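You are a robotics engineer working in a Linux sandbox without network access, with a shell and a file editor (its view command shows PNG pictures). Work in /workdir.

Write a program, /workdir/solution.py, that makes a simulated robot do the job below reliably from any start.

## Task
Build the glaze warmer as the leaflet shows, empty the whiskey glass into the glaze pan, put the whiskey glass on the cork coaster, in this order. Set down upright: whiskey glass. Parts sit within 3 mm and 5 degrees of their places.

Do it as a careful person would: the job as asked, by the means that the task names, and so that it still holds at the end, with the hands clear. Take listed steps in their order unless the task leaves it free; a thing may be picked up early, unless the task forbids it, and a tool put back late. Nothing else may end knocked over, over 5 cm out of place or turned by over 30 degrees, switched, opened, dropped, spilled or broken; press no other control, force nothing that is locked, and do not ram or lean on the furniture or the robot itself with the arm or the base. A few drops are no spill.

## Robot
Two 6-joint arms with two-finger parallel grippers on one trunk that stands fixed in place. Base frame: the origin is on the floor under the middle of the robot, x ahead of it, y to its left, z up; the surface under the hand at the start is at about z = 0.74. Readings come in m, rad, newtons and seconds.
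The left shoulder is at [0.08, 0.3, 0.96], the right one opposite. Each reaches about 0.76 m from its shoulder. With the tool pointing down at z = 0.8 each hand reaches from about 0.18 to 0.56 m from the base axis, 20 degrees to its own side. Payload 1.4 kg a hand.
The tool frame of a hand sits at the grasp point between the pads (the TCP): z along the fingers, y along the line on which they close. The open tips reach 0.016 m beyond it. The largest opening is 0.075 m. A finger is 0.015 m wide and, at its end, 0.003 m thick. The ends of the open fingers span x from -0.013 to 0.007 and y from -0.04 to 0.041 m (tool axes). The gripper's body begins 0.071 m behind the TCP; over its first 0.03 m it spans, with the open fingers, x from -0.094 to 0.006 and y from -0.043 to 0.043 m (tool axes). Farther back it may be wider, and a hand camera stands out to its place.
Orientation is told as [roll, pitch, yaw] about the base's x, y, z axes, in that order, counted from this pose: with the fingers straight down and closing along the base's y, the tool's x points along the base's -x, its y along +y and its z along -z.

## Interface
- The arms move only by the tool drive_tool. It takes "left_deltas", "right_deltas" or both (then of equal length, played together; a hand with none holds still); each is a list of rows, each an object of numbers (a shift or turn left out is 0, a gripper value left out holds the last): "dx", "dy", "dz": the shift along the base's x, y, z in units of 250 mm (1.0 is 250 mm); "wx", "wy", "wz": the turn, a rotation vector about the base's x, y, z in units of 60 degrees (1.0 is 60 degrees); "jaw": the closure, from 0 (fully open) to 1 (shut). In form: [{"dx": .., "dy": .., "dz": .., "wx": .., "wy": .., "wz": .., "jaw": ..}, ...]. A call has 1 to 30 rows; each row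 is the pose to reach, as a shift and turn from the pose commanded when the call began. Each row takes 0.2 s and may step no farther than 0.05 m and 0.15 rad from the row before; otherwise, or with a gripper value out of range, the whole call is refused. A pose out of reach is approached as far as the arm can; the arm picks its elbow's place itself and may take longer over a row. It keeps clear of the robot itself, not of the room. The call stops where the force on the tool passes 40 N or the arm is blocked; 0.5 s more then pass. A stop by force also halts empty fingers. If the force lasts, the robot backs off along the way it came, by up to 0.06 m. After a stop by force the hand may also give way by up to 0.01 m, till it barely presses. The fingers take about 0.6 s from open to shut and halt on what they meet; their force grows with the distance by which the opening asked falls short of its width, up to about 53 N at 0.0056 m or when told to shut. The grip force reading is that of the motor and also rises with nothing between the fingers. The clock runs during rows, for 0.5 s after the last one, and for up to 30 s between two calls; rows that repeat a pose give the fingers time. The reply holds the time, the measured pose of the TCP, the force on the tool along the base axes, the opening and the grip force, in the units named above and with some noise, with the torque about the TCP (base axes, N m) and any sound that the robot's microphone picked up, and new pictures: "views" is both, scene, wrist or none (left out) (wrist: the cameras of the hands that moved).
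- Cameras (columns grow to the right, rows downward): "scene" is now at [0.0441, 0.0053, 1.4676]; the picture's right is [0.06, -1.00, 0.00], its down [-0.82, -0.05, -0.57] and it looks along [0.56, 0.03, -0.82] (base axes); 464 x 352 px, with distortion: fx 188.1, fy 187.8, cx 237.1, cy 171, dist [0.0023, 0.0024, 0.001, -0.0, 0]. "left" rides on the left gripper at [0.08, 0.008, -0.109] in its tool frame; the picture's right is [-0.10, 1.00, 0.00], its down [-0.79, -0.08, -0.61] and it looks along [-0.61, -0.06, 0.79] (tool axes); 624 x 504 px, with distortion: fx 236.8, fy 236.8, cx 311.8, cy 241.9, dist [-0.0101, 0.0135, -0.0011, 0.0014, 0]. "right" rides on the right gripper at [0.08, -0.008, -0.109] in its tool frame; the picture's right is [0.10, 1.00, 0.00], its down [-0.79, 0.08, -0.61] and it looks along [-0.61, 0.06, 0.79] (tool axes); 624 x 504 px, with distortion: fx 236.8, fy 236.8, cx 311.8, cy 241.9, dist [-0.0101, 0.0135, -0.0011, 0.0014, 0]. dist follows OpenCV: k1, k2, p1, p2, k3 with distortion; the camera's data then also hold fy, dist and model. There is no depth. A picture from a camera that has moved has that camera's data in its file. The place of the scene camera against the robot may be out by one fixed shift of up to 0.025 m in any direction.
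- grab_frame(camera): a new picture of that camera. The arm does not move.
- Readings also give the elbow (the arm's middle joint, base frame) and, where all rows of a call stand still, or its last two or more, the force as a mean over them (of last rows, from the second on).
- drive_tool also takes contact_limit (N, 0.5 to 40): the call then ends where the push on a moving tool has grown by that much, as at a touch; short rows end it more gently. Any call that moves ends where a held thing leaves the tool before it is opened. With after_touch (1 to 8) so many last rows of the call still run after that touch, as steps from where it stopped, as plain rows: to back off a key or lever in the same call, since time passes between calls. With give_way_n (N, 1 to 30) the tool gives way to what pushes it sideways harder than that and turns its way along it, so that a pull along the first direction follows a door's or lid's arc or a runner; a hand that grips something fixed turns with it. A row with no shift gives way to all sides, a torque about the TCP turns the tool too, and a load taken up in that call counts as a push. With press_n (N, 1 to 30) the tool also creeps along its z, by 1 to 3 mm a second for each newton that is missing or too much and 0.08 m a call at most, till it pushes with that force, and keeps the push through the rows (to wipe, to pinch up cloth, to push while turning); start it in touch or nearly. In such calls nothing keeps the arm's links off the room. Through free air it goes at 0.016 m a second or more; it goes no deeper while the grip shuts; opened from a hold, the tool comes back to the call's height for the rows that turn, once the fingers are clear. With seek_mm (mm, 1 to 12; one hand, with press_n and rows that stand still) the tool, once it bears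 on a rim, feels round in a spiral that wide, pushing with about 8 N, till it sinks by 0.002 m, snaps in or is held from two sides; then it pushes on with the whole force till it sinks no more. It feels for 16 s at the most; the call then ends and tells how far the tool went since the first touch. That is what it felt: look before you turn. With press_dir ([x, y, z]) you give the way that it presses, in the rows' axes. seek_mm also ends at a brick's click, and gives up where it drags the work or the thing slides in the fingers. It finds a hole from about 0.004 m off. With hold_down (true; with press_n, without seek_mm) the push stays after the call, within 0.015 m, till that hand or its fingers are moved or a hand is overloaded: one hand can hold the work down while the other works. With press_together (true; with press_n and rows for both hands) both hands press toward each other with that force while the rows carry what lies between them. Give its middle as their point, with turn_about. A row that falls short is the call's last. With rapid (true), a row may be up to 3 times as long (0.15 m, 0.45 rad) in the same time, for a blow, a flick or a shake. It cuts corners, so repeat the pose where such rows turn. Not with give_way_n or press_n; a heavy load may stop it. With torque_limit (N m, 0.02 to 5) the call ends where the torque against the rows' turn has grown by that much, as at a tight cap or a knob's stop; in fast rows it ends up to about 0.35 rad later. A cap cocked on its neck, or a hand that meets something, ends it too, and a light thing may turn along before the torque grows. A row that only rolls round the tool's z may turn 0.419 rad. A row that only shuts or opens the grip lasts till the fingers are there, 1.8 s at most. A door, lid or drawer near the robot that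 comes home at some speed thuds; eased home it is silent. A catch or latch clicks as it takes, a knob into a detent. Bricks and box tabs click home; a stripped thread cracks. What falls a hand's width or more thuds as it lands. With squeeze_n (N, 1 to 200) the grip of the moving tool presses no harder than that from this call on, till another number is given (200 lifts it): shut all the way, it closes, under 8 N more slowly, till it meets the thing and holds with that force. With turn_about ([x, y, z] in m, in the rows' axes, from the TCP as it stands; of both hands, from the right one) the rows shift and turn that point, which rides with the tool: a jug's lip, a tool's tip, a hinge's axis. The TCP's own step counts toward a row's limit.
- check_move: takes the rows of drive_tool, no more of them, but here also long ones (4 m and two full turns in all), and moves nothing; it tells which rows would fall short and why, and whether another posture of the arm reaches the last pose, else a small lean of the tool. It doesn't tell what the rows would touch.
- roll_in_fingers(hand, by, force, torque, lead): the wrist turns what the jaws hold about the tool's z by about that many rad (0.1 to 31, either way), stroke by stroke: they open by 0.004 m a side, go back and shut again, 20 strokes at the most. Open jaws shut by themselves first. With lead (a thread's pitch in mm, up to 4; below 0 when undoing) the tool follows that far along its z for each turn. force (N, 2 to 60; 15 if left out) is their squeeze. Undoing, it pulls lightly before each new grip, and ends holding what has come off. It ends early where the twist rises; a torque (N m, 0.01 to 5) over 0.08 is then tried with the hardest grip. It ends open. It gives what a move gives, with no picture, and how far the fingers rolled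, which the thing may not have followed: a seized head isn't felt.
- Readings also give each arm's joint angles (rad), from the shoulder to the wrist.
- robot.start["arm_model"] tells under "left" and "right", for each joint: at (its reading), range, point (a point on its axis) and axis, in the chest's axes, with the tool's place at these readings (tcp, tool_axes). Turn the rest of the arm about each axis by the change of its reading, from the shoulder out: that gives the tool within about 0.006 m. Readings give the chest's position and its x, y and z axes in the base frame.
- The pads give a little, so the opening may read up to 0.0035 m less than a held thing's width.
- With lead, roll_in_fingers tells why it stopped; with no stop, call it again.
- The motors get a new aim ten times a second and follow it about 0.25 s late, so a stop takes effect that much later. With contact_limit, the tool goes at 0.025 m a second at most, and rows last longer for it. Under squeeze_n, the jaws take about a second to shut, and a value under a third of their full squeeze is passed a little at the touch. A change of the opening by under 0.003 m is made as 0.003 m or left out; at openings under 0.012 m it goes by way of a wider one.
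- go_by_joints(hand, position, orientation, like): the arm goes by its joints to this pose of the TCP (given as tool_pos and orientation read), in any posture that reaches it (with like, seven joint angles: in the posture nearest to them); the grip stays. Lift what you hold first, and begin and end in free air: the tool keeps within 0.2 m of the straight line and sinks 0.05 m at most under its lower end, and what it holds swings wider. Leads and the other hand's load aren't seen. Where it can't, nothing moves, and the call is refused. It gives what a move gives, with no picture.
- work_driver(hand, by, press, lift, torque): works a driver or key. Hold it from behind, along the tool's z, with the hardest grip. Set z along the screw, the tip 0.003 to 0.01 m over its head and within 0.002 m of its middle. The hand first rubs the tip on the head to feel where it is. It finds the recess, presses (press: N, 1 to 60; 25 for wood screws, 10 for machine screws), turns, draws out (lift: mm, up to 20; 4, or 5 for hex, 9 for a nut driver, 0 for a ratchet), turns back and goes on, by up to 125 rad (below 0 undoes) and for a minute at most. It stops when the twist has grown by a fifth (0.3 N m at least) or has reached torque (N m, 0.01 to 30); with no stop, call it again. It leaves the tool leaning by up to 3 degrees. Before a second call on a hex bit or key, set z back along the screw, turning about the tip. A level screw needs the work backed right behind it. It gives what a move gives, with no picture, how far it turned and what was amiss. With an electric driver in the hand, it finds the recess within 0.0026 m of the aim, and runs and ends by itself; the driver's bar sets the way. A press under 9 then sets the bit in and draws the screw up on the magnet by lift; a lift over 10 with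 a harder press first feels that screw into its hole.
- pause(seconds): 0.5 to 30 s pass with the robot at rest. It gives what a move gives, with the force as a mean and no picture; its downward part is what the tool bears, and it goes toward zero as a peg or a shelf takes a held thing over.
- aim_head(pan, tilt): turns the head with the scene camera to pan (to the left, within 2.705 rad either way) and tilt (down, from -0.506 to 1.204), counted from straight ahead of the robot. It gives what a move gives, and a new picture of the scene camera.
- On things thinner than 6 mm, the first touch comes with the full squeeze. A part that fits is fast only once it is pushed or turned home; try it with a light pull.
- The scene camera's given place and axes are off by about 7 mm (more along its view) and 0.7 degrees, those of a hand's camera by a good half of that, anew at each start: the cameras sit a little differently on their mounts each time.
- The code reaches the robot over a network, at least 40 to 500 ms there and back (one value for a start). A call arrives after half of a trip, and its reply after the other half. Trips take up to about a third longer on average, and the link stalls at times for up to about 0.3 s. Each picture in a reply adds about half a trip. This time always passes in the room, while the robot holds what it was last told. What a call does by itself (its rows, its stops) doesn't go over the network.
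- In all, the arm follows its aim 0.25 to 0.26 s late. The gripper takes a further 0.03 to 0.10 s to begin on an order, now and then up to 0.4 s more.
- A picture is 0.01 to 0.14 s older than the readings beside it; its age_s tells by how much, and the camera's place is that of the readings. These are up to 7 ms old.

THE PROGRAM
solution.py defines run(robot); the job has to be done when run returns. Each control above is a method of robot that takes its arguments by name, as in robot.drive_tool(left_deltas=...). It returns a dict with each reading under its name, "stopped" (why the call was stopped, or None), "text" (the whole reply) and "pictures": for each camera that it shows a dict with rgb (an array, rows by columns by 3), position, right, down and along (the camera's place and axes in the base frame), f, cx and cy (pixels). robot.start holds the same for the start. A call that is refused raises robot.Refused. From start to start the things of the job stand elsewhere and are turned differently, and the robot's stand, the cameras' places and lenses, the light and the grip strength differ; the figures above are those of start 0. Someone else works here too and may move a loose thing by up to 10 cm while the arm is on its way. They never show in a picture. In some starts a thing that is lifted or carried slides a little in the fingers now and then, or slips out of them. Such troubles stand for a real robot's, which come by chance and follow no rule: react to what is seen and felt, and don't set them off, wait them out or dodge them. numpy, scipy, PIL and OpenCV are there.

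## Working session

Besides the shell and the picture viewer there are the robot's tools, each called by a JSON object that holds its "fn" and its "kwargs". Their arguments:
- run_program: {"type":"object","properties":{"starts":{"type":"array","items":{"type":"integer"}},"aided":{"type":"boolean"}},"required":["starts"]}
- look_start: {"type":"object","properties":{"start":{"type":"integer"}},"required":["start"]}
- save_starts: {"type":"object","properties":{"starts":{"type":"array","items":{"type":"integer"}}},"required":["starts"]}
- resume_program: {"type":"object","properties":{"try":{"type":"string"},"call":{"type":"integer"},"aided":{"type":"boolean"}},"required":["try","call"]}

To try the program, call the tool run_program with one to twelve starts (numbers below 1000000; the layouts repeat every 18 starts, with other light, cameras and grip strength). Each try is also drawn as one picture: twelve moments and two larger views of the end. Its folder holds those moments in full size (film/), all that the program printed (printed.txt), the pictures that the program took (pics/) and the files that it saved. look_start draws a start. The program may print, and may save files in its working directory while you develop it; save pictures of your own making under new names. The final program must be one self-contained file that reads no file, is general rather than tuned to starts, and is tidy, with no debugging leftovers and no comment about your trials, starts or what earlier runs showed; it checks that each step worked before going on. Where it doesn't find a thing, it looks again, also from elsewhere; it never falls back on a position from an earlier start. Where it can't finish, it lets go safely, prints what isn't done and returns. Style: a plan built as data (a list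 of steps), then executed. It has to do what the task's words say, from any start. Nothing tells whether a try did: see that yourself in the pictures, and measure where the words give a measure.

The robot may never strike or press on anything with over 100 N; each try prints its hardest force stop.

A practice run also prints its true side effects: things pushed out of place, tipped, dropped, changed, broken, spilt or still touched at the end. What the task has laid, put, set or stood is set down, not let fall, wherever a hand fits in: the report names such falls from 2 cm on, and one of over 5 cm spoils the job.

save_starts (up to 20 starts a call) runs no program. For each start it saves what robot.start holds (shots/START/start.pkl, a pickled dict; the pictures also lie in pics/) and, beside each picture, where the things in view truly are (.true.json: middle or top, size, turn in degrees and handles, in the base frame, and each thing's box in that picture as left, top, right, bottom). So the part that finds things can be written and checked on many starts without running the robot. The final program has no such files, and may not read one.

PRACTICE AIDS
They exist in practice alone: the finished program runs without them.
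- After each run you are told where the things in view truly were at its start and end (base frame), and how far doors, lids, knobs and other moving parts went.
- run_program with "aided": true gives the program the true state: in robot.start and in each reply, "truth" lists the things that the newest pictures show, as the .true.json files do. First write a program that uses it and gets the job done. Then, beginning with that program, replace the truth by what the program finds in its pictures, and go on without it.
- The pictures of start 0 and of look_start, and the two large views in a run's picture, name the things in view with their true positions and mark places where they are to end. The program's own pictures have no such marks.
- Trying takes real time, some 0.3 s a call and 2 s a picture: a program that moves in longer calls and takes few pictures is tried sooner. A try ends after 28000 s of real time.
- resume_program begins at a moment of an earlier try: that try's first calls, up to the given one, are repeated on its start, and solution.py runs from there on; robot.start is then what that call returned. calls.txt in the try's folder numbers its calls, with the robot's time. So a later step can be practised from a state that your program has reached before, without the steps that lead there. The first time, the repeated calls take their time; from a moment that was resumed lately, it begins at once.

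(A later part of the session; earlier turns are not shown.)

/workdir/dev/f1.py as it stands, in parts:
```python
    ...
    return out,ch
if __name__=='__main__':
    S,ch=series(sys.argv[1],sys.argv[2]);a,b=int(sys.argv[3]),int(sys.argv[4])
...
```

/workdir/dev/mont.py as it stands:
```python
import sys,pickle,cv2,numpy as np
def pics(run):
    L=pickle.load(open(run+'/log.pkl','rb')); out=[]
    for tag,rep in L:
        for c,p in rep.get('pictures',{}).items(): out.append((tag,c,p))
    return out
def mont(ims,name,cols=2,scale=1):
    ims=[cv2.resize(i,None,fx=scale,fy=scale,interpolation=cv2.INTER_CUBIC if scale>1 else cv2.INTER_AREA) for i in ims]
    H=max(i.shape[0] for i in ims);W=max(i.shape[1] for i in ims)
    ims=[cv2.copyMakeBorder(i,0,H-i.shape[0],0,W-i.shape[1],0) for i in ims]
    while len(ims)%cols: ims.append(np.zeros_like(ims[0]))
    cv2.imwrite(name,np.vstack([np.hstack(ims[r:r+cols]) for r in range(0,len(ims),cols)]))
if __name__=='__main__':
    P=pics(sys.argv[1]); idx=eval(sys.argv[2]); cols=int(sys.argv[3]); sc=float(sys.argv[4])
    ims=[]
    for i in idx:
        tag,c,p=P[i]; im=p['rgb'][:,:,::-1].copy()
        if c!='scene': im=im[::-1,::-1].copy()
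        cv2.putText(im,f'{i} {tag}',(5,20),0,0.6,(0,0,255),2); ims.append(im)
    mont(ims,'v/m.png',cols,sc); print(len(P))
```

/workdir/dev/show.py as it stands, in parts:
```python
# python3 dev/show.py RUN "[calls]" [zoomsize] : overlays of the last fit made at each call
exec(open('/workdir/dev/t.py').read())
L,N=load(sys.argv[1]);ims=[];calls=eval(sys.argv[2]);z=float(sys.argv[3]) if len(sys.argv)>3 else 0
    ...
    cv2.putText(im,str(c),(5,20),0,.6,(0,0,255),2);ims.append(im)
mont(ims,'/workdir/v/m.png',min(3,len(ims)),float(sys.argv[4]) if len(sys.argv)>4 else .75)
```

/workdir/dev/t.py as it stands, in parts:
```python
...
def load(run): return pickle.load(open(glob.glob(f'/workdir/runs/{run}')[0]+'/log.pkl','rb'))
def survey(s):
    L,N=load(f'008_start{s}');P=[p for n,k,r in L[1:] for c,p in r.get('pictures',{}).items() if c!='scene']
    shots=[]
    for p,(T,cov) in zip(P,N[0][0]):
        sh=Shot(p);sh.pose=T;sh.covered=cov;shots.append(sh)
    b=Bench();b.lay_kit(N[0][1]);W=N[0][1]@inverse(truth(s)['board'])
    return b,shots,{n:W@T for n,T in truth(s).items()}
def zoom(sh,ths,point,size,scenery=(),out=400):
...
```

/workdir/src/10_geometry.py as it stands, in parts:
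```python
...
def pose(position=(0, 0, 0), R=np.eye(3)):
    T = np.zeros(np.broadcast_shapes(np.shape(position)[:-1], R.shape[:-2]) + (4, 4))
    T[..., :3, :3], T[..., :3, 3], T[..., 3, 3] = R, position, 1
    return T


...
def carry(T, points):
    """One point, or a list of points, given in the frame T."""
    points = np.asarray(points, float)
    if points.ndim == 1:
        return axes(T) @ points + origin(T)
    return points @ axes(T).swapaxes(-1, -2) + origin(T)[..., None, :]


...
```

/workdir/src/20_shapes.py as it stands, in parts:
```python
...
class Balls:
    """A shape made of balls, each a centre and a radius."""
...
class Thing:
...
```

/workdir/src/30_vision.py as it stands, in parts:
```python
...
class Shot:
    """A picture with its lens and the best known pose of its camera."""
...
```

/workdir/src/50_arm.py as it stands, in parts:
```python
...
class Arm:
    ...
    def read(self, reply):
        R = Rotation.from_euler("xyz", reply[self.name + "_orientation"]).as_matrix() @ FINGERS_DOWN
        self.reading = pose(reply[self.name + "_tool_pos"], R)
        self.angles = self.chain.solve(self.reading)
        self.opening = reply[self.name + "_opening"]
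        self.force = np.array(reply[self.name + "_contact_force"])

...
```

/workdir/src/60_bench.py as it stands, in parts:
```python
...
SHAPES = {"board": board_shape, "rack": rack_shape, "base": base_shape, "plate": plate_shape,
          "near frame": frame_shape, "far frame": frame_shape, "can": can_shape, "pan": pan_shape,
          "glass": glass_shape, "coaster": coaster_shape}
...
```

```bash
cd /workdir; cat runs/011_start4/dbg.txt | grep -v 'fit .* camera share 0.[789]' | sed 's/ sd (.*//; s/share //; s/ mm,/ |/; s/ deg//' | cut -c1-120
```

```text
[14] ===== can right 0.6662329963912115
[18]   fit [18] can 0.70 of 61 (2.0 -0.1 -0.9 | -0.2 0.3 0.0)
[22]   fit [22] can 0.66 of 37 (-0.3 -0.4 0.2 | 0.8 -0.5 -0.0)
[24]   fit [24] can 0.75 of 37 (-1.0 -2.0 0.8 | 0.5 -0.2 -0.0)
[24] opening 0.0549 26.3 [-0.9  0.1 -1.1]
[30]   fit [29] can 0.72 of 38 (-1.1 -1.7 0.4 | -0.4 0.4 0.0)
[30]   fit [30] can 0.73 of 46 (-0.3 -0.5 0.3 | -0.2 0.1 0.0)
[30]   fit [29, 30] can 0.71 of 84 (0.2 -0.3 -0.1 | 0.7 -0.4 -0.0)
[30] hover (-3.6 -0.2 26.0 | 0.4 0.3 -0.2)
[31] moved (-0.2 0.5 18.1 | 0.4 -0.1 0.2)
[33]   fit [32] can 0.80 of 38 (-1.4 -1.6 0.5 | -1.0 0.7 0.0)
[33]   fit [33] can 0.75 of 43 (-0.1 -0.1 -0.1 | -0.7 0.5 0.0)
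[33]   fit [32, 33] can 0.70 of 85 (0.1 0.1 -0.1 | 0.0 -0.0 -0.0)
[33] hover (-0.4 1.2 18.2 | 0.4 -0.1 0.2) [-0.9  0.1 -1.4]
[34] moved (0.2 -0.7 14.5 | -0.1 0.2 0.1)
[36]   fit [35] can 0.65 of 38 (-0.1 -0.2 0.1 | 0.0 -0.1 0.0)
[36]   fit [36] can 0.75 of 43 (-0.1 0.0 -0.0 | -0.5 0.3 0.0)
[36]   fit [35, 36] can 0.69 of 83 (0.1 0.1 -0.2 | -0.2 0.1 0.0)
[36] hover (0.3 -0.8 14.1 | -0.3 0.3 0.1) [ 0.2 -0.2 -1.1]
[37] moved (0.7 0.0 14.9 | -0.2 -0.1 -0.0)
[39]   fit [38] can 0.67 of 38 (-0.1 -0.2 0.2 | 0.1 -0.2 0.0)
[39]   fit [39] can 0.77 of 43 (-0.3 -0.2 0.2 | -0.6 0.4 -0.0)
[39]   fit [38, 39] can 0.71 of 83 (0.0 -0.0 0.1 | 0.1 -0.1 0.0)
[39] hover (0.7 -0.3 15.2 | -0.1 -0.2 -0.1) [ 0.5 -1.1 -1. ]
[40] moved (-1.2 -0.2 15.5 | 0.0 -0.0 -0.0)
[42]   fit [41] can 0.63 of 38 (-0.1 -0.2 0.1 | 0.0 -0.1 0.0)
[42]   fit [42] can 0.77 of 43 (-0.2 -0.1 0.1 | -0.4 0.3 0.0)
[42]   fit [41, 42] can 0.69 of 83 (0.1 0.0 0.0 | 0.0 -0.1 0.0)
[42] hover (-1.2 0.1 15.4 | 0.0 -0.1 -0.1) [-0.4 -0.4 -1. ]
[43] enter (0.9 0.9 7.9 | 0.3 -0.3 -0.1) [-1.4 -0.5 -0.2]
[45]   fit [44] can 0.67 of 37 (-0.2 -0.3 0.0 | -0.1 -0.1 -0.0)
[45]   fit [45] can 0.77 of 43 (-0.3 -0.3 0.2 | -0.4 0.3 0.0)
[45]   fit [44, 45] can 0.71 of 81 (-0.1 -0.2 0.0 | -0.1 -0.0 -0.0)
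[45] stuck (0.7 0.9 7.9 | 0.2 -0.3 -0.1)
[46] moved (-0.8 0.6 16.6 | 0.1 0.1 -0.1)
[48]   fit [47] can 0.66 of 37 (-0.1 -0.0 0.1 | 0.0 0.0 -0.0)
[48]   fit [48] can 0.77 of 44 (-0.0 0.1 0.2 | -0.4 0.3 0.0)
[48]   fit [47, 48] can 0.70 of 82 (0.1 0.3 0.0 | 0.1 -0.0 -0.0)
[48] hover (-0.5 0.5 16.5 | 0.2 0.1 -0.1) [-0.5 -0.5 -0.5]
[49] moved (2.5 -0.5 17.3 | 0.1 -0.2 0.1)
[51]   fit [50] can 0.65 of 37 (-0.1 -0.2 0.1 | 0.1 0.0 0.0)
[51]   fit [51] can 0.75 of 44 (-0.4 -0.4 0.1 | -0.7 0.6 0.0)
[51]   fit [50, 51] can 0.71 of 81 (-0.1 -0.2 0.0 | -0.1 0.2 0.0)
[51] hover (1.5 0.3 17.4 | 0.0 -0.0 0.1) [-0.7  0.5 -1.1]
[52] moved (-2.3 -0.5 14.3 | -0.1 0.2 -0.2)
[54]   fit [53] can 0.66 of 37 (-0.1 -0.1 0.1 | 0.1 -0.0 -0.0)
[54]   fit [54] can 0.75 of 44 (-0.2 -0.1 0.2 | -0.5 0.3 0.0)
[54]   fit [53, 54] can 0.72 of 82 (-0.0 -0.1 -0.1 | -0.1 0.1 0.0)
[54] hover (-1.9 -1.2 14.2 | -0.2 0.3 -0.2) [ 0.  -0.7 -1.8]
[55] moved (1.9 0.0 17.0 | -0.0 -0.2 0.3)
[57]   fit [56] can 0.68 of 36 (-0.1 -0.2 0.2 | 0.1 -0.1 0.0)
[57]   fit [57] can 0.76 of 44 (-0.2 -0.2 -0.0 | -0.8 0.6 -0.0)
[57]   fit [56, 57] can 0.72 of 81 (0.0 0.0 0.0 | -0.0 -0.1 0.0)
[57] hover (1.9 0.3 17.0 | -0.0 -0.3 0.2) [-0.3  0.5 -0.8]
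[58] enter (1.9 1.7 8.0 | 0.4 -0.5 0.0) [-0.2 -0.8 -1.4]
[60]   fit [59] can 0.66 of 38 (-0.2 -0.2 0.1 | 0.2 -0.2 -0.0)
[60]   fit [60] can 0.76 of 44 (-0.4 -0.3 0.1 | -0.5 0.3 -0.0)
[60]   fit [59, 60] can 0.70 of 82 (-0.2 -0.1 0.1 | 0.2 -0.2 -0.0)
[60] stuck (1.7 1.7 7.8 | 0.6 -0.6 0.0)
[61] moved (-1.1 -0.1 14.8 | -0.0 0.1 -0.1)
[63]   fit [62] can 0.66 of 37 (-0.0 -0.1 -0.0 | -0.2 0.1 0.0)
[63]   fit [63] can 0.75 of 44 (-0.0 0.1 0.0 | -0.6 0.4 0.0)
[63]   fit [62, 63] can 0.71 of 82 (0.1 0.1 -0.2 | -0.4 0.3 0.0)
[63] hover (-0.9 -0.1 14.5 | -0.4 0.4 -0.1) [-0.1 -0.3 -0.8]
[64] moved (0.8 0.1 17.8 | 0.0 0.0 0.1)
[66]   fit [65] can 0.72 of 36 (-1.2 -1.5 0.8 | -0.8 0.6 0.0)
[66]   fit [66] can 0.77 of 44 (-0.3 -0.3 0.1 | -0.7 0.5 0.0)
[66]   fit [65, 66] can 0.73 of 82 (-0.0 -0.1 0.1 | 0.1 -0.0 -0.0)
[66] hover (0.3 0.2 18.1 | 0.1 -0.0 0.1) [-0.1  0.3 -0.1]
[67] enter (0.1 1.1 6.6 | 0.3 -0.3 -0.1) [ 0.  -0.5  0.2]
[68] down (0.4 0.6 -0.4 | 0.4 -0.5 -0.0) [ 0.  -0.2 -1.4]
[70]   fit [69] can 0.65 of 38 (-0.1 -0.0 -0.1 | -0.1 -0.1 -0.0)
[70]   fit [70] can 0.77 of 40 (0.0 0.2 0.2 | 0.3 -0.3 -0.0)
[70]   fit [69, 70] can 0.70 of 79 (0.0 0.0 -0.1 | -0.0 -0.1 -0.0)
[70] seated (1.0 1.0 -0.8 | 0.3 -0.6 -0.1)
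[74]   fit [73, 74] can 0.76 of 122 (-1.4 -1.3 -1.2 | 0.0 0.1 0.0)
[74] left at (1.0 0.2 -1.1 | 0.4 -0.8 -0.2)
[74]    truth fuel can [0.502, -0.084, 0.778] 78.0 0 [0.758, 0.798]
[74]    truth warmer base [0.502, -0.085, 0.76] -90.0 0 [0.752, 0.769]
[74] ===== far frame right 0.15763653488922852
[79]   fit [79] far frame 0.85 of 64 (0.0 1.7 -0.4 | 0.3 0.0 -0.3)
[83]   fit [83] far frame 0.67 of 53 (0.4 -0.0 1.1 | -0.7 0.6 -0.2)
[85]   fit [85] far frame 0.76 of 56 (1.2 1.0 0.5 | 0.1 0.4 -0.8)
[85] opening 0.0077 54.0 [ 0.4  0.5 -2.8]
[92]   fit [91] far frame 0.77 of 55 (-1.3 -1.1 0.4 | -0.0 -0.2 -0.3)
[92]   fit [92] far frame 0.63 of 116 (1.0 0.1 -2.3 | -0.0 -2.2 -0.1)
[92]   fit [91, 92] far frame 0.63 of 175 (0.8 -1.0 -2.8 | 0.1 -1.7 -0.2)
[92] hover (-1.5 -1.8 21.8 | -0.2 -1.1 -0.2)
[93] moved (1.0 1.4 18.9 | 0.4 -0.7 -0.0)
[95]   fit [94] far frame 0.74 of 60 (-1.1 -0.5 0.6 | -0.1 -1.5 -0.3)
[95]   fit [95] far frame 0.59 of 108 (0.1 0.0 -0.2 | 0.1 -0.6 -0.0)
[95]   fit [94, 95] far frame 0.64 of 164 (0.0 -0.5 -0.3 | -0.1 -0.5 -0.4)
[95] hover (0.9 1.5 18.6 | 0.3 -1.2 -0.4) [ 0.8  0.6 -3.6]
[96] moved (-0.2 -0.7 15.3 | 0.1 0.2 0.0)
[98]   fit [97] far frame 0.76 of 60 (-1.1 -0.2 1.0 | -0.0 -1.1 -0.2)
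[98]   fit [98] far frame 0.60 of 110 (0.0 -0.1 -0.1 | 0.1 0.1 0.0)
[98]   fit [97, 98] far frame 0.66 of 164 (-0.0 -0.2 0.0 | -0.2 0.0 -0.1)
[98] hover (-0.6 -0.5 15.4 | -0.0 0.2 -0.1) [-0.1 -1.  -3.5]
[99] moved (0.9 -1.2 14.0 | -0.4 -0.1 -0.0)
[101]   fit [100] far frame 0.72 of 40 (2.0 0.2 0.8 | 0.2 -2.3 -0.1)
[101]   fit [101] far frame 0.58 of 105 (0.6 0.1 -0.1 | 0.0 0.0 0.1)
[101]   fit [100, 101] far frame 0.62 of 142 (0.5 0.2 -0.1 | 0.1 -0.1 -0.0)
[101] hover (1.6 -1.6 14.0 | -0.3 -0.2 -0.0) [-0.1  0.  -3.5]
[102] moved (-1.0 0.1 16.0 | 0.2 0.2 -0.1)
[104]   fit [103] far frame 0.73 of 40 (0.7 -0.0 1.4 | 0.1 -1.1 -0.1)
[104]   fit [104] far frame 0.56 of 110 (-0.1 -0.1 0.1 | 0.1 -0.1 0.1)
[104]   fit [103, 104] far frame 0.60 of 148 (-0.1 -0.0 0.1 | -0.0 -0.1 -0.0)
[104] hover (-0.9 0.1 15.9 | 0.2 0.1 -0.1) [ 0.6 -0.4 -2.9]
[105] enter (2.2 0.7 8.0 | 0.0 -0.7 0.2) [-0.4  0.5 -0.9]
[107]   fit [106] far frame 0.71 of 39 (0.7 0.0 1.0 | -0.0 -0.2 -0.0)
[107]   fit [107] far frame 0.57 of 96 (-0.1 -0.0 -0.3 | 0.0 0.2 0.1)
[107]   fit [106, 107] far frame 0.61 of 135 (-0.3 0.1 0.2 | -0.1 0.7 0.2)
[107] stuck (1.7 0.9 8.5 | -0.1 -0.0 0.4)
[108] moved (-0.4 -0.5 10.8 | -0.2 0.1 0.0)
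[110]   fit [109] far frame 0.71 of 38 (1.3 0.0 1.0 | 0.2 -1.8 -0.2)
[110]   fit [110] far frame 0.59 of 107 (0.1 -0.0 -0.3 | 0.1 -0.0 -0.0)
[110]   fit [109, 110] far frame 0.62 of 145 (0.1 0.0 -0.1 | 0.0 0.0 -0.0)
[110] hover (-0.5 -0.5 10.1 | -0.2 0.2 0.0) [ 0.2 -0.3 -2.6]
[111] moved (1.1 1.0 18.7 | 0.1 -0.2 0.0)
[113]   fit [112] far frame 0.78 of 57 (0.9 -0.2 1.3 | 0.0 -1.7 -0.1)
[113]   fit [113] far frame 0.60 of 105 (0.2 -0.0 -0.0 | 0.1 -0.6 0.0)
[113]   fit [112, 113] far frame 0.63 of 144 (-0.1 0.0 0.2 | 0.0 -0.0 0.0)
[113] hover (1.0 1.1 18.9 | 0.1 -0.2 0.1) [ 0.  -0.5 -3.3]
[114] moved (-0.6 -0.3 13.6 | 0.0 -0.1 -0.1)
[116]   fit [115] far frame 0.73 of 38 (0.8 -0.0 1.0 | 0.0 -0.9 -0.1)
[116]   fit [116] far frame 0.60 of 111 (0.2 0.1 -0.5 | 0.1 -0.4 0.0)
[116]   fit [115, 116] far frame 0.62 of 149 (0.2 0.0 -0.4 | 0.0 -0.4 -0.0)
[116] hover (-0.5 -0.5 13.2 | 0.1 -0.6 -0.1) [-1.  -0.2 -3.1]
[117] moved (0.3 0.4 14.6 | -0.0 0.1 0.0)
[119]   fit [118] far frame 0.71 of 38 (0.7 0.1 0.9 | 0.0 -0.2 0.0)
[119]   fit [119] far frame 0.63 of 102 (0.3 0.0 0.2 | 0.0 -0.1 0.0)
[119]   fit [118, 119] far frame 0.64 of 142 (0.2 -0.1 0.1 | -0.0 -0.2 -0.1)
[119] hover (0.7 0.3 14.8 | -0.0 -0.2 -0.0) [-0.6 -0.3 -3.7]
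[120] enter (0.5 -0.5 7.5 | 0.1 -0.2 -0.1) [-0.4 -0.4 -2.9]
[122]   fit [121] far frame 0.70 of 39 (-0.8 -0.1 1.1 | -0.0 -0.3 -0.0)
[122]   fit [122] far frame 0.57 of 102 (-0.0 -0.1 0.1 | 0.0 0.5 0.0)
[122]   fit [121, 122] far frame 0.61 of 140 (0.1 -0.0 -0.0 | -0.0 -0.0 -0.0)
[122] stuck (0.8 -0.7 7.3 | 0.1 -0.2 -0.1)
[123] moved (-0.7 0.1 16.0 | 0.1 0.2 0.0)
[125]   fit [124] far frame 0.74 of 38 (0.1 -0.0 1.7 | 0.1 -0.4 -0.0)
[125]   fit [125] far frame 0.59 of 109 (-0.2 0.0 0.0 | 0.1 0.0 0.0)
[125]   fit [124, 125] far frame 0.62 of 147 (-0.2 0.0 0.0 | 0.0 0.1 0.0)
[125] hover (-1.5 0.4 16.0 | 0.1 0.3 0.1) [ 0.7 -0.3 -3.2]
[126] moved (-0.0 -1.0 14.4 | 0.1 -0.1 -0.0)
[128]   fit [127] far frame 0.74 of 40 (0.3 -0.1 1.7 | 0.1 -0.4 -0.1)
[128]   fit [128] far frame 0.60 of 109 (0.1 0.1 -0.2 | 0.0 0.0 0.1)
[128]   fit [127, 128] far frame 0.62 of 146 (0.1 0.1 -0.1 | -0.0 0.0 0.1)
[128] hover (0.0 -0.9 14.4 | 0.1 -0.1 0.1) [ 0.1  0.6 -3.7]
[129] moved (0.8 0.3 14.5 | -0.1 0.2 -0.2)
[131]   fit [130] far frame 0.79 of 57 (0.7 -0.2 0.5 | -0.0 -1.6 -0.0)
[131]   fit [131] far frame 0.62 of 102 (0.1 0.0 0.1 | 0.0 -0.1 0.1)
[131]   fit [130, 131] far frame 0.64 of 140 (0.1 -0.1 0.1 | 0.0 -0.1 -0.1)
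[131] hover (1.2 -0.3 14.5 | -0.1 0.0 -0.2) [-0.1  0.7 -3.3]
[132] moved (-0.8 -0.7 14.6 | -0.0 -0.0 0.1)
[134]   fit [133] far frame 0.74 of 39 (1.6 0.1 0.7 | 0.3 -2.1 -0.2)
[134]   fit [134] far frame 0.62 of 109 (-0.1 -0.0 0.0 | 0.0 0.2 0.0)
[134]   fit [133, 134] far frame 0.64 of 146 (-0.1 0.1 0.0 | 0.0 0.1 0.0)
[134] hover (-0.9 -0.3 14.5 | -0.0 0.0 0.2) [ 0.   0.  -2.8]
[135] enter (0.7 -0.5 6.1 | -0.1 -0.1 -0.2) [-0.4  0.8 -2.6]
[136] down (0.3 -0.5 3.3 | -0.0 -0.2 -0.0) [ 0.4 -0.3 -0.1]
[138]   fit [137] far frame 0.77 of 56 (-0.1 -0.3 0.5 | -0.0 -1.6 -0.1)
[138]   fit [138] far frame 0.57 of 91 (0.2 0.2 -2.2 | -0.2 -0.1 0.0)
[138]   fit [137, 138] far frame 0.64 of 147 (0.4 -0.2 -2.5 | -0.2 -0.7 0.0)
[138] seated (0.8 -0.9 1.0 | -0.2 -0.9 -0.0)
[142]   fit [141, 142] far frame 0.59 of 189 (-3.5 -1.1 -3.1 | 0.2 0.1 0.7)
[142] left at (1.3 0.1 1.2 | 0.2 -1.7 0.8)
[142]    truth side frame [0.308, -0.265, 0.797] 0.0 0 [0.757, 0.837]
[142]    truth side frame [0.502, -0.025, 0.8] -90.0 0 [0.76, 0.84]
[142]    truth warmer base [0.502, -0.085, 0.76] -90.0 0 [0.752, 0.769]
[142] ===== near frame right 0.15763653488922852
[148]   fit [148] near frame 0.82 of 107 (0.0 1.2 -0.2 | 0.3 0.0 -0.0)
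[152]   fit [152] near frame 0.84 of 50 (0.0 -0.1 1.2 | 1.4 -0.2 -0.6)
[154]   fit [154] near frame 0.80 of 53 (-0.1 -0.1 0.3 | 0.2 -0.1 -0.5)
[154] opening 0.0077 53.8 [ 0.5 -0.7 -3. ]
[161]   fit [160] near frame 0.83 of 52 (-0.7 -0.0 1.1 | -0.2 -0.6 -0.6)
[161]   fit [161] near frame 0.70 of 122 (-2.8 -0.5 1.2 | 0.2 0.7 -0.0)
[161]   fit [160, 161] near frame 0.72 of 175 (-3.2 -0.1 1.6 | -0.2 0.6 -0.5)
[161] hover (-4.7 0.2 27.0 | -0.6 0.8 -0.5)
[162] moved (0.0 0.5 17.7 | 0.1 -0.2 -0.2)
[164]   fit [163] near frame 0.79 of 34 (0.8 0.1 1.0 | 0.1 0.1 -0.1)
[164]   fit [164] near frame 0.70 of 122 (-0.0 0.1 0.0 | 0.1 0.3 0.3)
[164]   fit [163, 164] near frame 0.71 of 157 (-0.1 0.1 -0.1 | 0.0 0.2 0.1)
[164] hover (-0.5 1.4 17.8 | 0.1 0.0 -0.1) [-0.6  0.2 -2.7]
[165] moved (0.3 0.3 15.3 | 0.1 -0.1 -0.0)
[167]   fit [166] near frame 0.85 of 52 (0.7 -0.3 1.3 | -0.1 -0.2 -0.2)
[167]   fit [167] near frame 0.71 of 122 (0.1 0.0 -0.1 | -0.0 -0.1 0.2)
[167]   fit [166, 167] near frame 0.74 of 174 (-0.1 -0.2 -0.2 | -0.1 0.1 -0.1)
[167] hover (0.1 0.0 15.1 | 0.0 0.1 -0.1) [-0.2 -0.3 -3.2]
[168] enter (-0.1 -0.6 4.7 | 0.1 0.2 -0.1) [ 0.4 -0.3 -3.1]
[169] down (0.0 1.0 1.1 | 0.2 -0.1 0.2) [ 2.2  0.2 -2.1]
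[170]   fit [170] camera 0.68 of 67 (0.2 0.1 0.0 | 0.0 0.0 -0.0)
[171]   fit [171] camera 0.67 of 137 (-0.2 0.4 0.3 | -0.0 0.0 -0.0)
[171]   fit [170] near frame 0.79 of 32 (1.5 0.1 1.5 | 0.1 -1.4 -0.1)
[171]   fit [171] near frame 0.71 of 111 (-0.0 0.4 -0.5 | -0.1 -0.0 0.3)
[171]   fit [170, 171] near frame 0.73 of 158 (-0.2 -0.0 -0.8 | -0.1 0.4 -0.0)
[171] seated (0.4 -0.1 0.0 | 0.1 0.3 0.0)
[175]   fit [175] camera 0.69 of 135 (0.0 0.2 0.1 | -0.0 0.0 -0.0)
[175]   fit [174, 175] near frame 0.68 of 208 (-7.2 -1.0 -3.8 | 0.2 0.2 0.7)
[175] left at (1.2 1.5 1.1 | 0.6 -0.9 0.7)
[175]    truth side frame [0.502, -0.145, 0.8] -89.0 0 [0.76, 0.84]
[175]    truth side frame [0.502, -0.025, 0.8] -90.0 0 [0.76, 0.84]
[175]    truth warmer base [0.502, -0.085, 0.76] -90.0 0 [0.752, 0.769]
[175] ===== plate right 0.7520495222188641
[180]   fit [180] plate 0.82 of 137 (0.4 -1.5 0.1 | 0.3 0.3 0.2)
[184]   fit [184] plate 0.80 of 129 (-0.1 1.0 -0.3 | -0.3 -0.2 -0.5)
[186]   fit [186] plate 0.75 of 133 (1.0 2.2 -0.5 | -0.0 -0.2 0.0)
[186] opening 0.0368 53.7 [ 0.4  0.1 -6.1]
[193]   fit [193] camera 0.69 of 119 (-0.9 -0.3 1.2 | 0.1 0.1 -0.1)
[193]   fit [192] plate 0.80 of 130 (0.3 1.4 -0.4 | -0.0 -0.2 -0.2)
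[193]   fit [193] plate 0.80 of 152 (0.2 -0.1 -2.1 | -0.3 0.5 -0.2)
[193]   fit [192, 193] plate 0.67 of 280 (-0.2 1.8 -0.4 | 0.1 -0.2 0.2)
[193] hover (-3.7 1.1 25.9 | -0.1 0.7 -0.2)
[194] moved (0.3 0.5 19.1 | 0.0 -0.5 0.2)
[196]   fit [196] camera 0.68 of 120 (0.1 -0.2 0.2 | 0.0 0.0 -0.0)
[196]   fit [195] plate 0.80 of 131 (0.4 -0.2 -0.0 | -0.0 0.0 -0.4)
[196]   fit [196] plate 0.82 of 146 (0.1 -1.8 -1.7 | -0.2 0.7 -0.3)
[196]   fit [195, 196] plate 0.67 of 275 (-0.6 -0.3 0.0 | -0.1 0.2 -0.2)
[196] hover (-0.6 0.5 18.8 | -0.1 -0.3 0.1) [ 0.3  0.  -5. ]
[197] moved (-0.6 -1.0 14.2 | 0.0 0.2 0.0)
[199]   fit [199] camera 0.67 of 118 (0.0 -0.1 0.2 | 0.0 0.0 -0.0)
[199]   fit [198] plate 0.82 of 130 (1.0 0.1 -0.1 | 0.0 -0.2 -0.3)
[199]   fit [199] plate 0.78 of 146 (0.3 -1.2 -1.3 | -0.0 0.6 -0.3)
[199]   fit [198, 199] plate 0.69 of 276 (-0.1 -0.1 0.1 | 0.1 0.1 0.1)
[199] hover (-0.9 -0.3 14.3 | 0.0 0.3 0.2) [-1.1  0.3 -4.8]
[200] moved (0.3 0.7 13.1 | 0.1 0.2 -0.0)
[202]   fit [202] camera 0.68 of 118 (0.2 -0.1 0.1 | 0.0 0.0 -0.0)
[202]   fit [201] plate 0.80 of 130 (1.0 0.1 -0.1 | 0.0 -0.2 -0.2)
[202]   fit [202] plate 0.75 of 148 (0.2 -2.1 -1.3 | -0.2 0.6 -0.4)
[202]   fit [201, 202] plate 0.65 of 273 (0.0 -0.8 0.1 | -0.1 -0.1 -0.1)
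[202] hover (0.5 0.3 13.0 | -0.0 0.1 -0.2) [-1.3  0.6 -5.1]
[203] moved (-0.8 -0.8 14.4 | -0.3 0.1 -0.0)
[205]   fit [205] camera 0.69 of 118 (0.1 -0.1 0.1 | 0.0 0.0 -0.0)
[205]   fit [204] plate 0.81 of 128 (0.4 -0.3 0.0 | -0.0 0.0 -0.4)
[205]   fit [205] plate 0.79 of 149 (0.2 -1.3 -1.2 | 0.0 0.6 -0.4)
[205]   fit [204, 205] plate 0.73 of 274 (0.2 -0.3 0.0 | -0.0 0.1 -0.0)
[205] hover (-0.5 -1.0 14.5 | -0.3 0.2 -0.1) [-0.4  0.4 -5.4]
[206] enter (0.5 1.8 9.3 | 0.6 -0.4 0.3) [-1.6 -0.6 -4. ]
[208]   fit [207] plate 0.79 of 131 (0.8 1.5 -0.3 | 0.2 -0.2 -0.1)
[208]   fit [208] plate 0.78 of 146 (0.4 -0.8 -1.7 | 0.2 0.4 -0.3)
[208]   fit [207, 208] plate 0.71 of 276 (0.0 0.1 -0.1 | -0.1 0.0 0.0)
[208] stuck (0.3 2.0 9.4 | 0.5 -0.4 0.3)
[209] moved (0.5 0.3 14.6 | 0.1 0.0 0.0)
[211]   fit [210] plate 0.81 of 131 (0.8 1.4 -0.2 | 0.3 -0.2 -0.2)
[211]   fit [211] plate 0.79 of 148 (0.3 -1.0 -1.4 | 0.3 0.6 -0.3)
[211]   fit [210, 211] plate 0.69 of 275 (-0.1 0.4 0.1 | 0.3 0.0 0.0)
[211] hover (0.4 0.9 14.6 | 0.4 0.1 0.1) [ 0.8  0.3 -4.4]
[212] moved (0.8 0.8 16.8 | 0.1 -0.3 0.2)
[214]   fit [213] plate 0.80 of 131 (0.9 0.9 -0.3 | -0.0 -0.2 -0.2)
[214]   fit [214] plate 0.76 of 150 (0.2 -1.7 -1.1 | -0.1 0.6 -0.4)
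[214]   fit [213, 214] plate 0.70 of 276 (0.1 -0.5 0.1 | -0.1 0.0 0.0)
[214] hover (0.9 0.4 16.9 | 0.0 -0.3 0.2) [-0.6 -0.3 -5.3]
[215] moved (-0.4 -0.8 15.6 | -0.1 0.1 -0.2)
[217]   fit [216] plate 0.79 of 131 (0.9 1.3 -0.3 | 0.1 -0.2 -0.2)
[217]   fit [217] plate 0.78 of 148 (0.2 -0.8 -1.3 | 0.2 0.6 -0.2)
[217]   fit [216, 217] plate 0.70 of 276 (-0.0 0.1 -0.0 | 0.1 0.0 -0.1)
[217] hover (-0.7 -0.7 15.6 | -0.1 0.2 -0.2) [ 0.3  0.9 -4.7]
[218] moved (-0.0 0.4 14.8 | 0.1 -0.1 0.0)
[220]   fit [220] camera 0.66 of 118 (-0.2 0.0 -0.1 | 0.0 0.0 -0.0)
[220]   fit [219] plate 0.79 of 131 (0.9 1.3 -0.3 | 0.1 -0.1 -0.2)
[220]   fit [220] plate 0.80 of 147 (0.3 -0.8 -1.6 | 0.1 0.6 -0.2)
[220]   fit [219, 220] plate 0.69 of 274 (-0.1 0.3 -0.1 | -0.0 0.0 0.1)
[220] hover (-0.0 0.8 14.9 | 0.1 -0.1 0.2) [-0.7  0.5 -4.6]
[221] enter (0.1 0.5 5.7 | 0.2 -0.1 0.3) [-0.5  0.2 -4.7]
[222] down (0.5 0.6 2.7 | 0.5 -0.5 0.2) [ 0.3  0.4 -4.2]
[224]   fit [224] camera 0.67 of 118 (-0.1 -0.1 0.1 | 0.0 0.0 0.0)
[224]   fit [223] plate 0.83 of 115 (1.1 1.2 -0.2 | 0.2 -0.0 -0.2)
[224]   fit [224] plate 0.76 of 140 (0.5 0.5 -0.1 | 0.2 0.2 -0.3)
[224]   fit [223, 224] plate 0.78 of 258 (0.3 0.5 0.0 | 0.1 0.1 -0.3)
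[224] seated (0.9 0.3 1.4 | 0.7 -0.2 -0.1)
[228]   fit [228] camera 0.68 of 129 (-0.1 -0.1 0.1 | 0.0 0.0 0.0)
[228]   fit [227, 228] plate 0.35 of 330 (-13.5 2.7 -1.2 | -0.3 -0.2 0.4)
[228] left at (-1.5 8.4 8.3 | 1.6 -3.0 0.9)
[228]    truth top plate [0.503, -0.085, 0.837] -90.0 0 [0.831, 0.844]
[228]    truth warmer base [0.502, -0.085, 0.76] -90.0 0 [0.752, 0.769]
[228] ===== pan right 0.11790808516138607
[234]   fit [234] camera 0.00 of 0 (0.0 0.0 0.0 | 0.0 0.0 0.0)
[234]   fit [234] pan 0.03 of 114 (-1.0 1.0 0.1 | 0.0 0.0 -1.3)
[238]   fit [238] camera 0.00 of 0 (0.0 0.0 0.0 | 0.0 0.0 0.0)
[238]   fit [238] pan 0.20 of 108 (-0.0 -0.1 0.6 | -0.7 0.1 0.1)
[240]   fit [240] pan 0.11 of 107 (-0.1 -0.5 1.6 | 0.9 -0.6 0.3)
[240] opening 0.0 41.5 [-0.1  0.3 -0.8]
```

```bash
cd /workdir && export OMP_NUM_THREADS=1 OPENBLAS_NUM_THREADS=1 && cat > dev/z.py <<'EOF'
# python3 dev/z.py RUN "[(call,thing,(local point),size),..]" [cols] : zoomed overlays
exec(open('/workdir/dev/t.py').read())
def shot_at(L,N,c):
    cam,p=list(L[c][2]['pictures'].items())[0];sh=Shot(p);_,mover,sh.pose,cov,P,names,fr=[n for n in N if n[0]==c][-1][:7]
    sh.in_front=[Thing('arm',Balls(b),pose()) for b in fr];sh.covered=np.unpackbits(cov)[:sh.covered.size].reshape(sh.covered.shape)
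    return sh,{k:Thing(k,SHAPES[k](),v) for k,v in P.items() if v is not None and k in SHAPES}
if __name__=='__main__':
    L,N=load(sys.argv[1]);ims=[]
    for c,n,pt,z in eval(sys.argv[2]):
        sh,th=shot_at(L,N,c)
        if n=='base': sh.image=255*(sh.image/255)**.55
        im=zoom(sh,[th[n]],carry(th[n].pose,np.array(pt)*1e-3),z,list(th.values()),out=500);cv2.putText(im,str(c),(5,20),0,.6,(0,0,255),2);ims.append(im)
    mont(ims,'/workdir/v/m.png',int(sys.argv[3]) if len(sys.argv)>3 else 3,1)
EOF
python3 dev/z.py 011_start4 "[(164,'near frame',(0,0,30),.15),(163,'near frame',(0,0,30),.13),(148,'near frame',(0,0,30),.15),(180,'far frame',(0,0,30),.15),(174,'near frame',(0,0,30),.15),(199,'plate',(0,0,0),.2)]"
```

```text
(no output)
```

View /workdir/v/m.png

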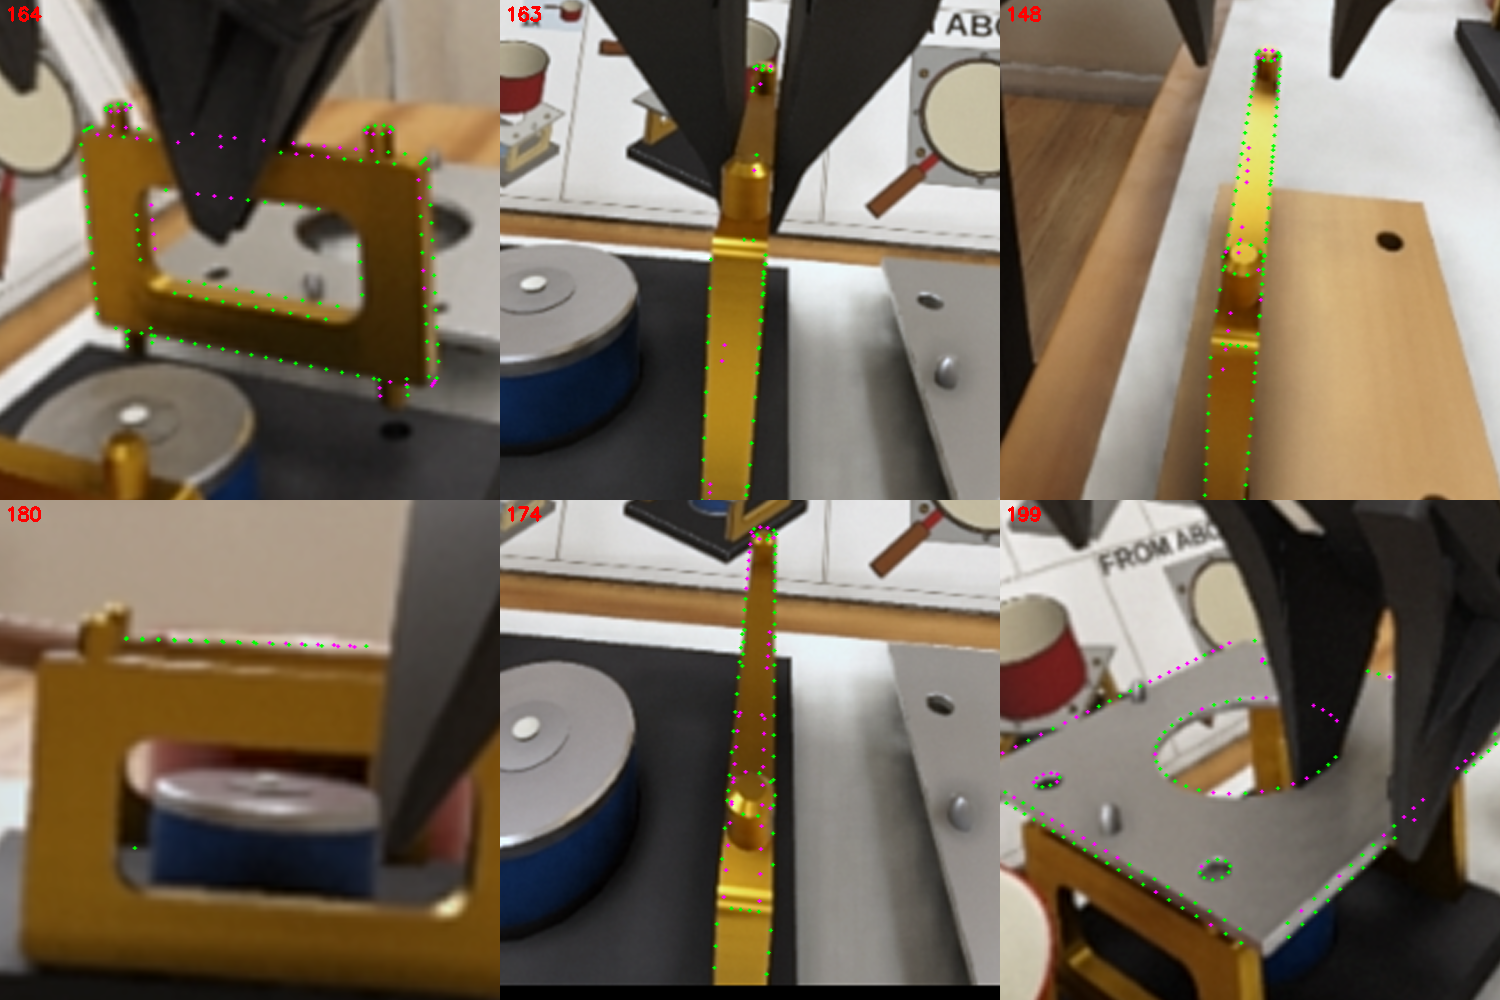

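```bash
cd /workdir && export OMP_NUM_THREADS=1 OPENBLAS_NUM_THREADS=1 && python3 - <<'EOF'
import pickle,numpy as np
L,N=pickle.load(open('runs/011_start4/log.pkl','rb'))
last=None
for i,(n,k,r) in enumerate(L):
    for o in r.get('truth',[]):
        if 'pan' in o['name']:
            if o['centre']!=last or i>226: print(i,r['time_s'],o['centre'],o['yaw'],r['right_tool_pos'],list(r.get('pictures',{})))
            last=o['centre']
print(L[0][2]['truth'])
EOF
cat runs/011_start4/printed.txt | tail -5; python3 dev/z.py 011_start4 "[(69,'base',(0,0,17),.2),(70,'base',(0,0,17),.2),(41,'can',(0,0,20),.1),(42,'can',(0,0,20),.1),(73,'can',(0,0,20),.1),(180,'plate',(0,0,0),.22)]"
```

```text
0 0.0 [0.468, 0.1, 0.794] -180.0 [0.3975, -0.2998, 0.8824] ['scene', 'right', 'left']
90 233.5 [0.485, 0.056, 0.794] -179.0 [0.5019, -0.022, 0.8489] []
139 341.9 [0.485, 0.057, 0.794] -179.0 [0.5078, -0.0188, 0.8336] []
227 559.7 [0.485, 0.057, 0.794] -178.0 [0.478, -0.068, 0.9114] ['right']
228 560.6 [0.485, 0.057, 0.794] -178.0 [0.478, -0.068, 0.9115] ['left']
229 565.1 [0.485, 0.057, 0.794] -178.0 [0.4781, -0.068, 0.9116] []
230 568.0 [0.485, 0.057, 0.794] -178.0 [0.4854, 0.1554, 0.8993] []
231 569.3 [0.485, 0.057, 0.794] -178.0 [0.4852, 0.1553, 0.8959] []
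232 573.5 [0.485, 0.057, 0.794] -178.0 [0.4837, 0.1534, 0.8891] []
233 577.8 [0.485, 0.057, 0.794] -178.0 [0.4649, 0.145, 0.8713] []
234 578.7 [0.485, 0.057, 0.794] -178.0 [0.4651, 0.1448, 0.8712] ['right']
235 581.4 [0.485, 0.057, 0.794] -178.0 [0.4677, 0.1455, 0.8238] []
236 585.6 [0.485, 0.057, 0.794] -178.0 [0.4666, 0.1447, 0.8194] []
237 586.9 [0.485, 0.057, 0.794] -178.0 [0.4663, 0.1447, 0.8196] []
238 587.8 [0.485, 0.057, 0.794] -178.0 [0.4663, 0.1448, 0.8196] ['right']
239 590.2 [0.485, 0.057, 0.794] -178.0 [0.4656, 0.1421, 0.8527] []
240 591.1 [0.485, 0.057, 0.794] -178.0 [0.4653, 0.1424, 0.8529] ['right']
241 596.2 [0.485, 0.057, 0.794] -178.0 [0.4956, -0.0216, 0.9383] []
242 600.5 [0.485, 0.057, 0.794] -178.0 [0.4964, -0.0223, 0.9301] []
[{'name': 'fuel can', 'centre': [0.291, -0.041, 0.772], 'size': [0.056, 0.056, 0.04], 'yaw': 88.0, 'tilt': 0, 'foot_top_z': [0.752, 0.792]}, {'name': 'side frame', 'centre': [0.308, -0.265, 0.797], 'size': [0.008, 0.108, 0.08], 'yaw': 0.0, 'tilt': 0, 'foot_top_z': [0.757, 0.837]}, {'name': 'side frame', 'centre': [0.356, -0.265, 0.797], 'size': [0.008, 0.108, 0.08], 'yaw': 0.0, 'tilt': 0, 'foot_top_z': [0.757, 0.837]}, {'name': 'top plate', 'centre': [0.512, -0.27, 0.774], 'size': [0.146, 0.146, 0.013], 'yaw': -90.0, 'tilt': 0, 'foot_top_z': [0.768, 0.781]}, {'name': 'glaze pan', 'centre': [0.468, 0.1, 0.794], 'size': [0.214, 0.123, 0.085], 'yaw': -180.0, 'tilt': 0, 'foot_top_z': [0.752, 0.837], 'handles': [[0.397, 0.1, 0.824]]}, {'name': 'whiskey glass', 'centre': [0.275, 0.059, 0.792], 'size': [0.054, 0.053, 0.08], 'yaw': -56.0, 'tilt': 0, 'foot_top_z': [0.752, 0.832]}, {'name': 'cork coaster', 'centre': [0.287, 0.166, 0.755], 'size': [0.084, 0.084, 0.006], 'yaw': -3.0, 'tilt': 0, 'foot_top_z': [0.752, 0.758]}, {'name': 'white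 prep board', 'centre': [0.442, -0.085, 0.754], 'size': [0.56, 0.34, 0.028], 'yaw': -90.0, 'tilt': 0, 'foot_top_z': [0.74, 0.768]}, {'name': 'warmer base', 'centre': [0.502, -0.085, 0.76], 'size': [0.146, 0.146, 0.017], 'yaw': -90.0, 'tilt': 0, 'foot_top_z': [0.752, 0.769]}, {'name': 'glaze warmer leaflet', 'centre': [0.748, -0.128, 0.873], 'size': [0.42, 0.193, 0.265], 'yaw': -91.0, 'tilt': 0, 'foot_top_z': [0.74, 1.005]}]
  File "solution.py", line 1148, in viewpoints
    raise Trouble(f"the {arm.name} hand has no place to look from")
<run_path>.Trouble: the left hand has no place to look from

calls 242 sim time 600.5 cpu 48.7
```

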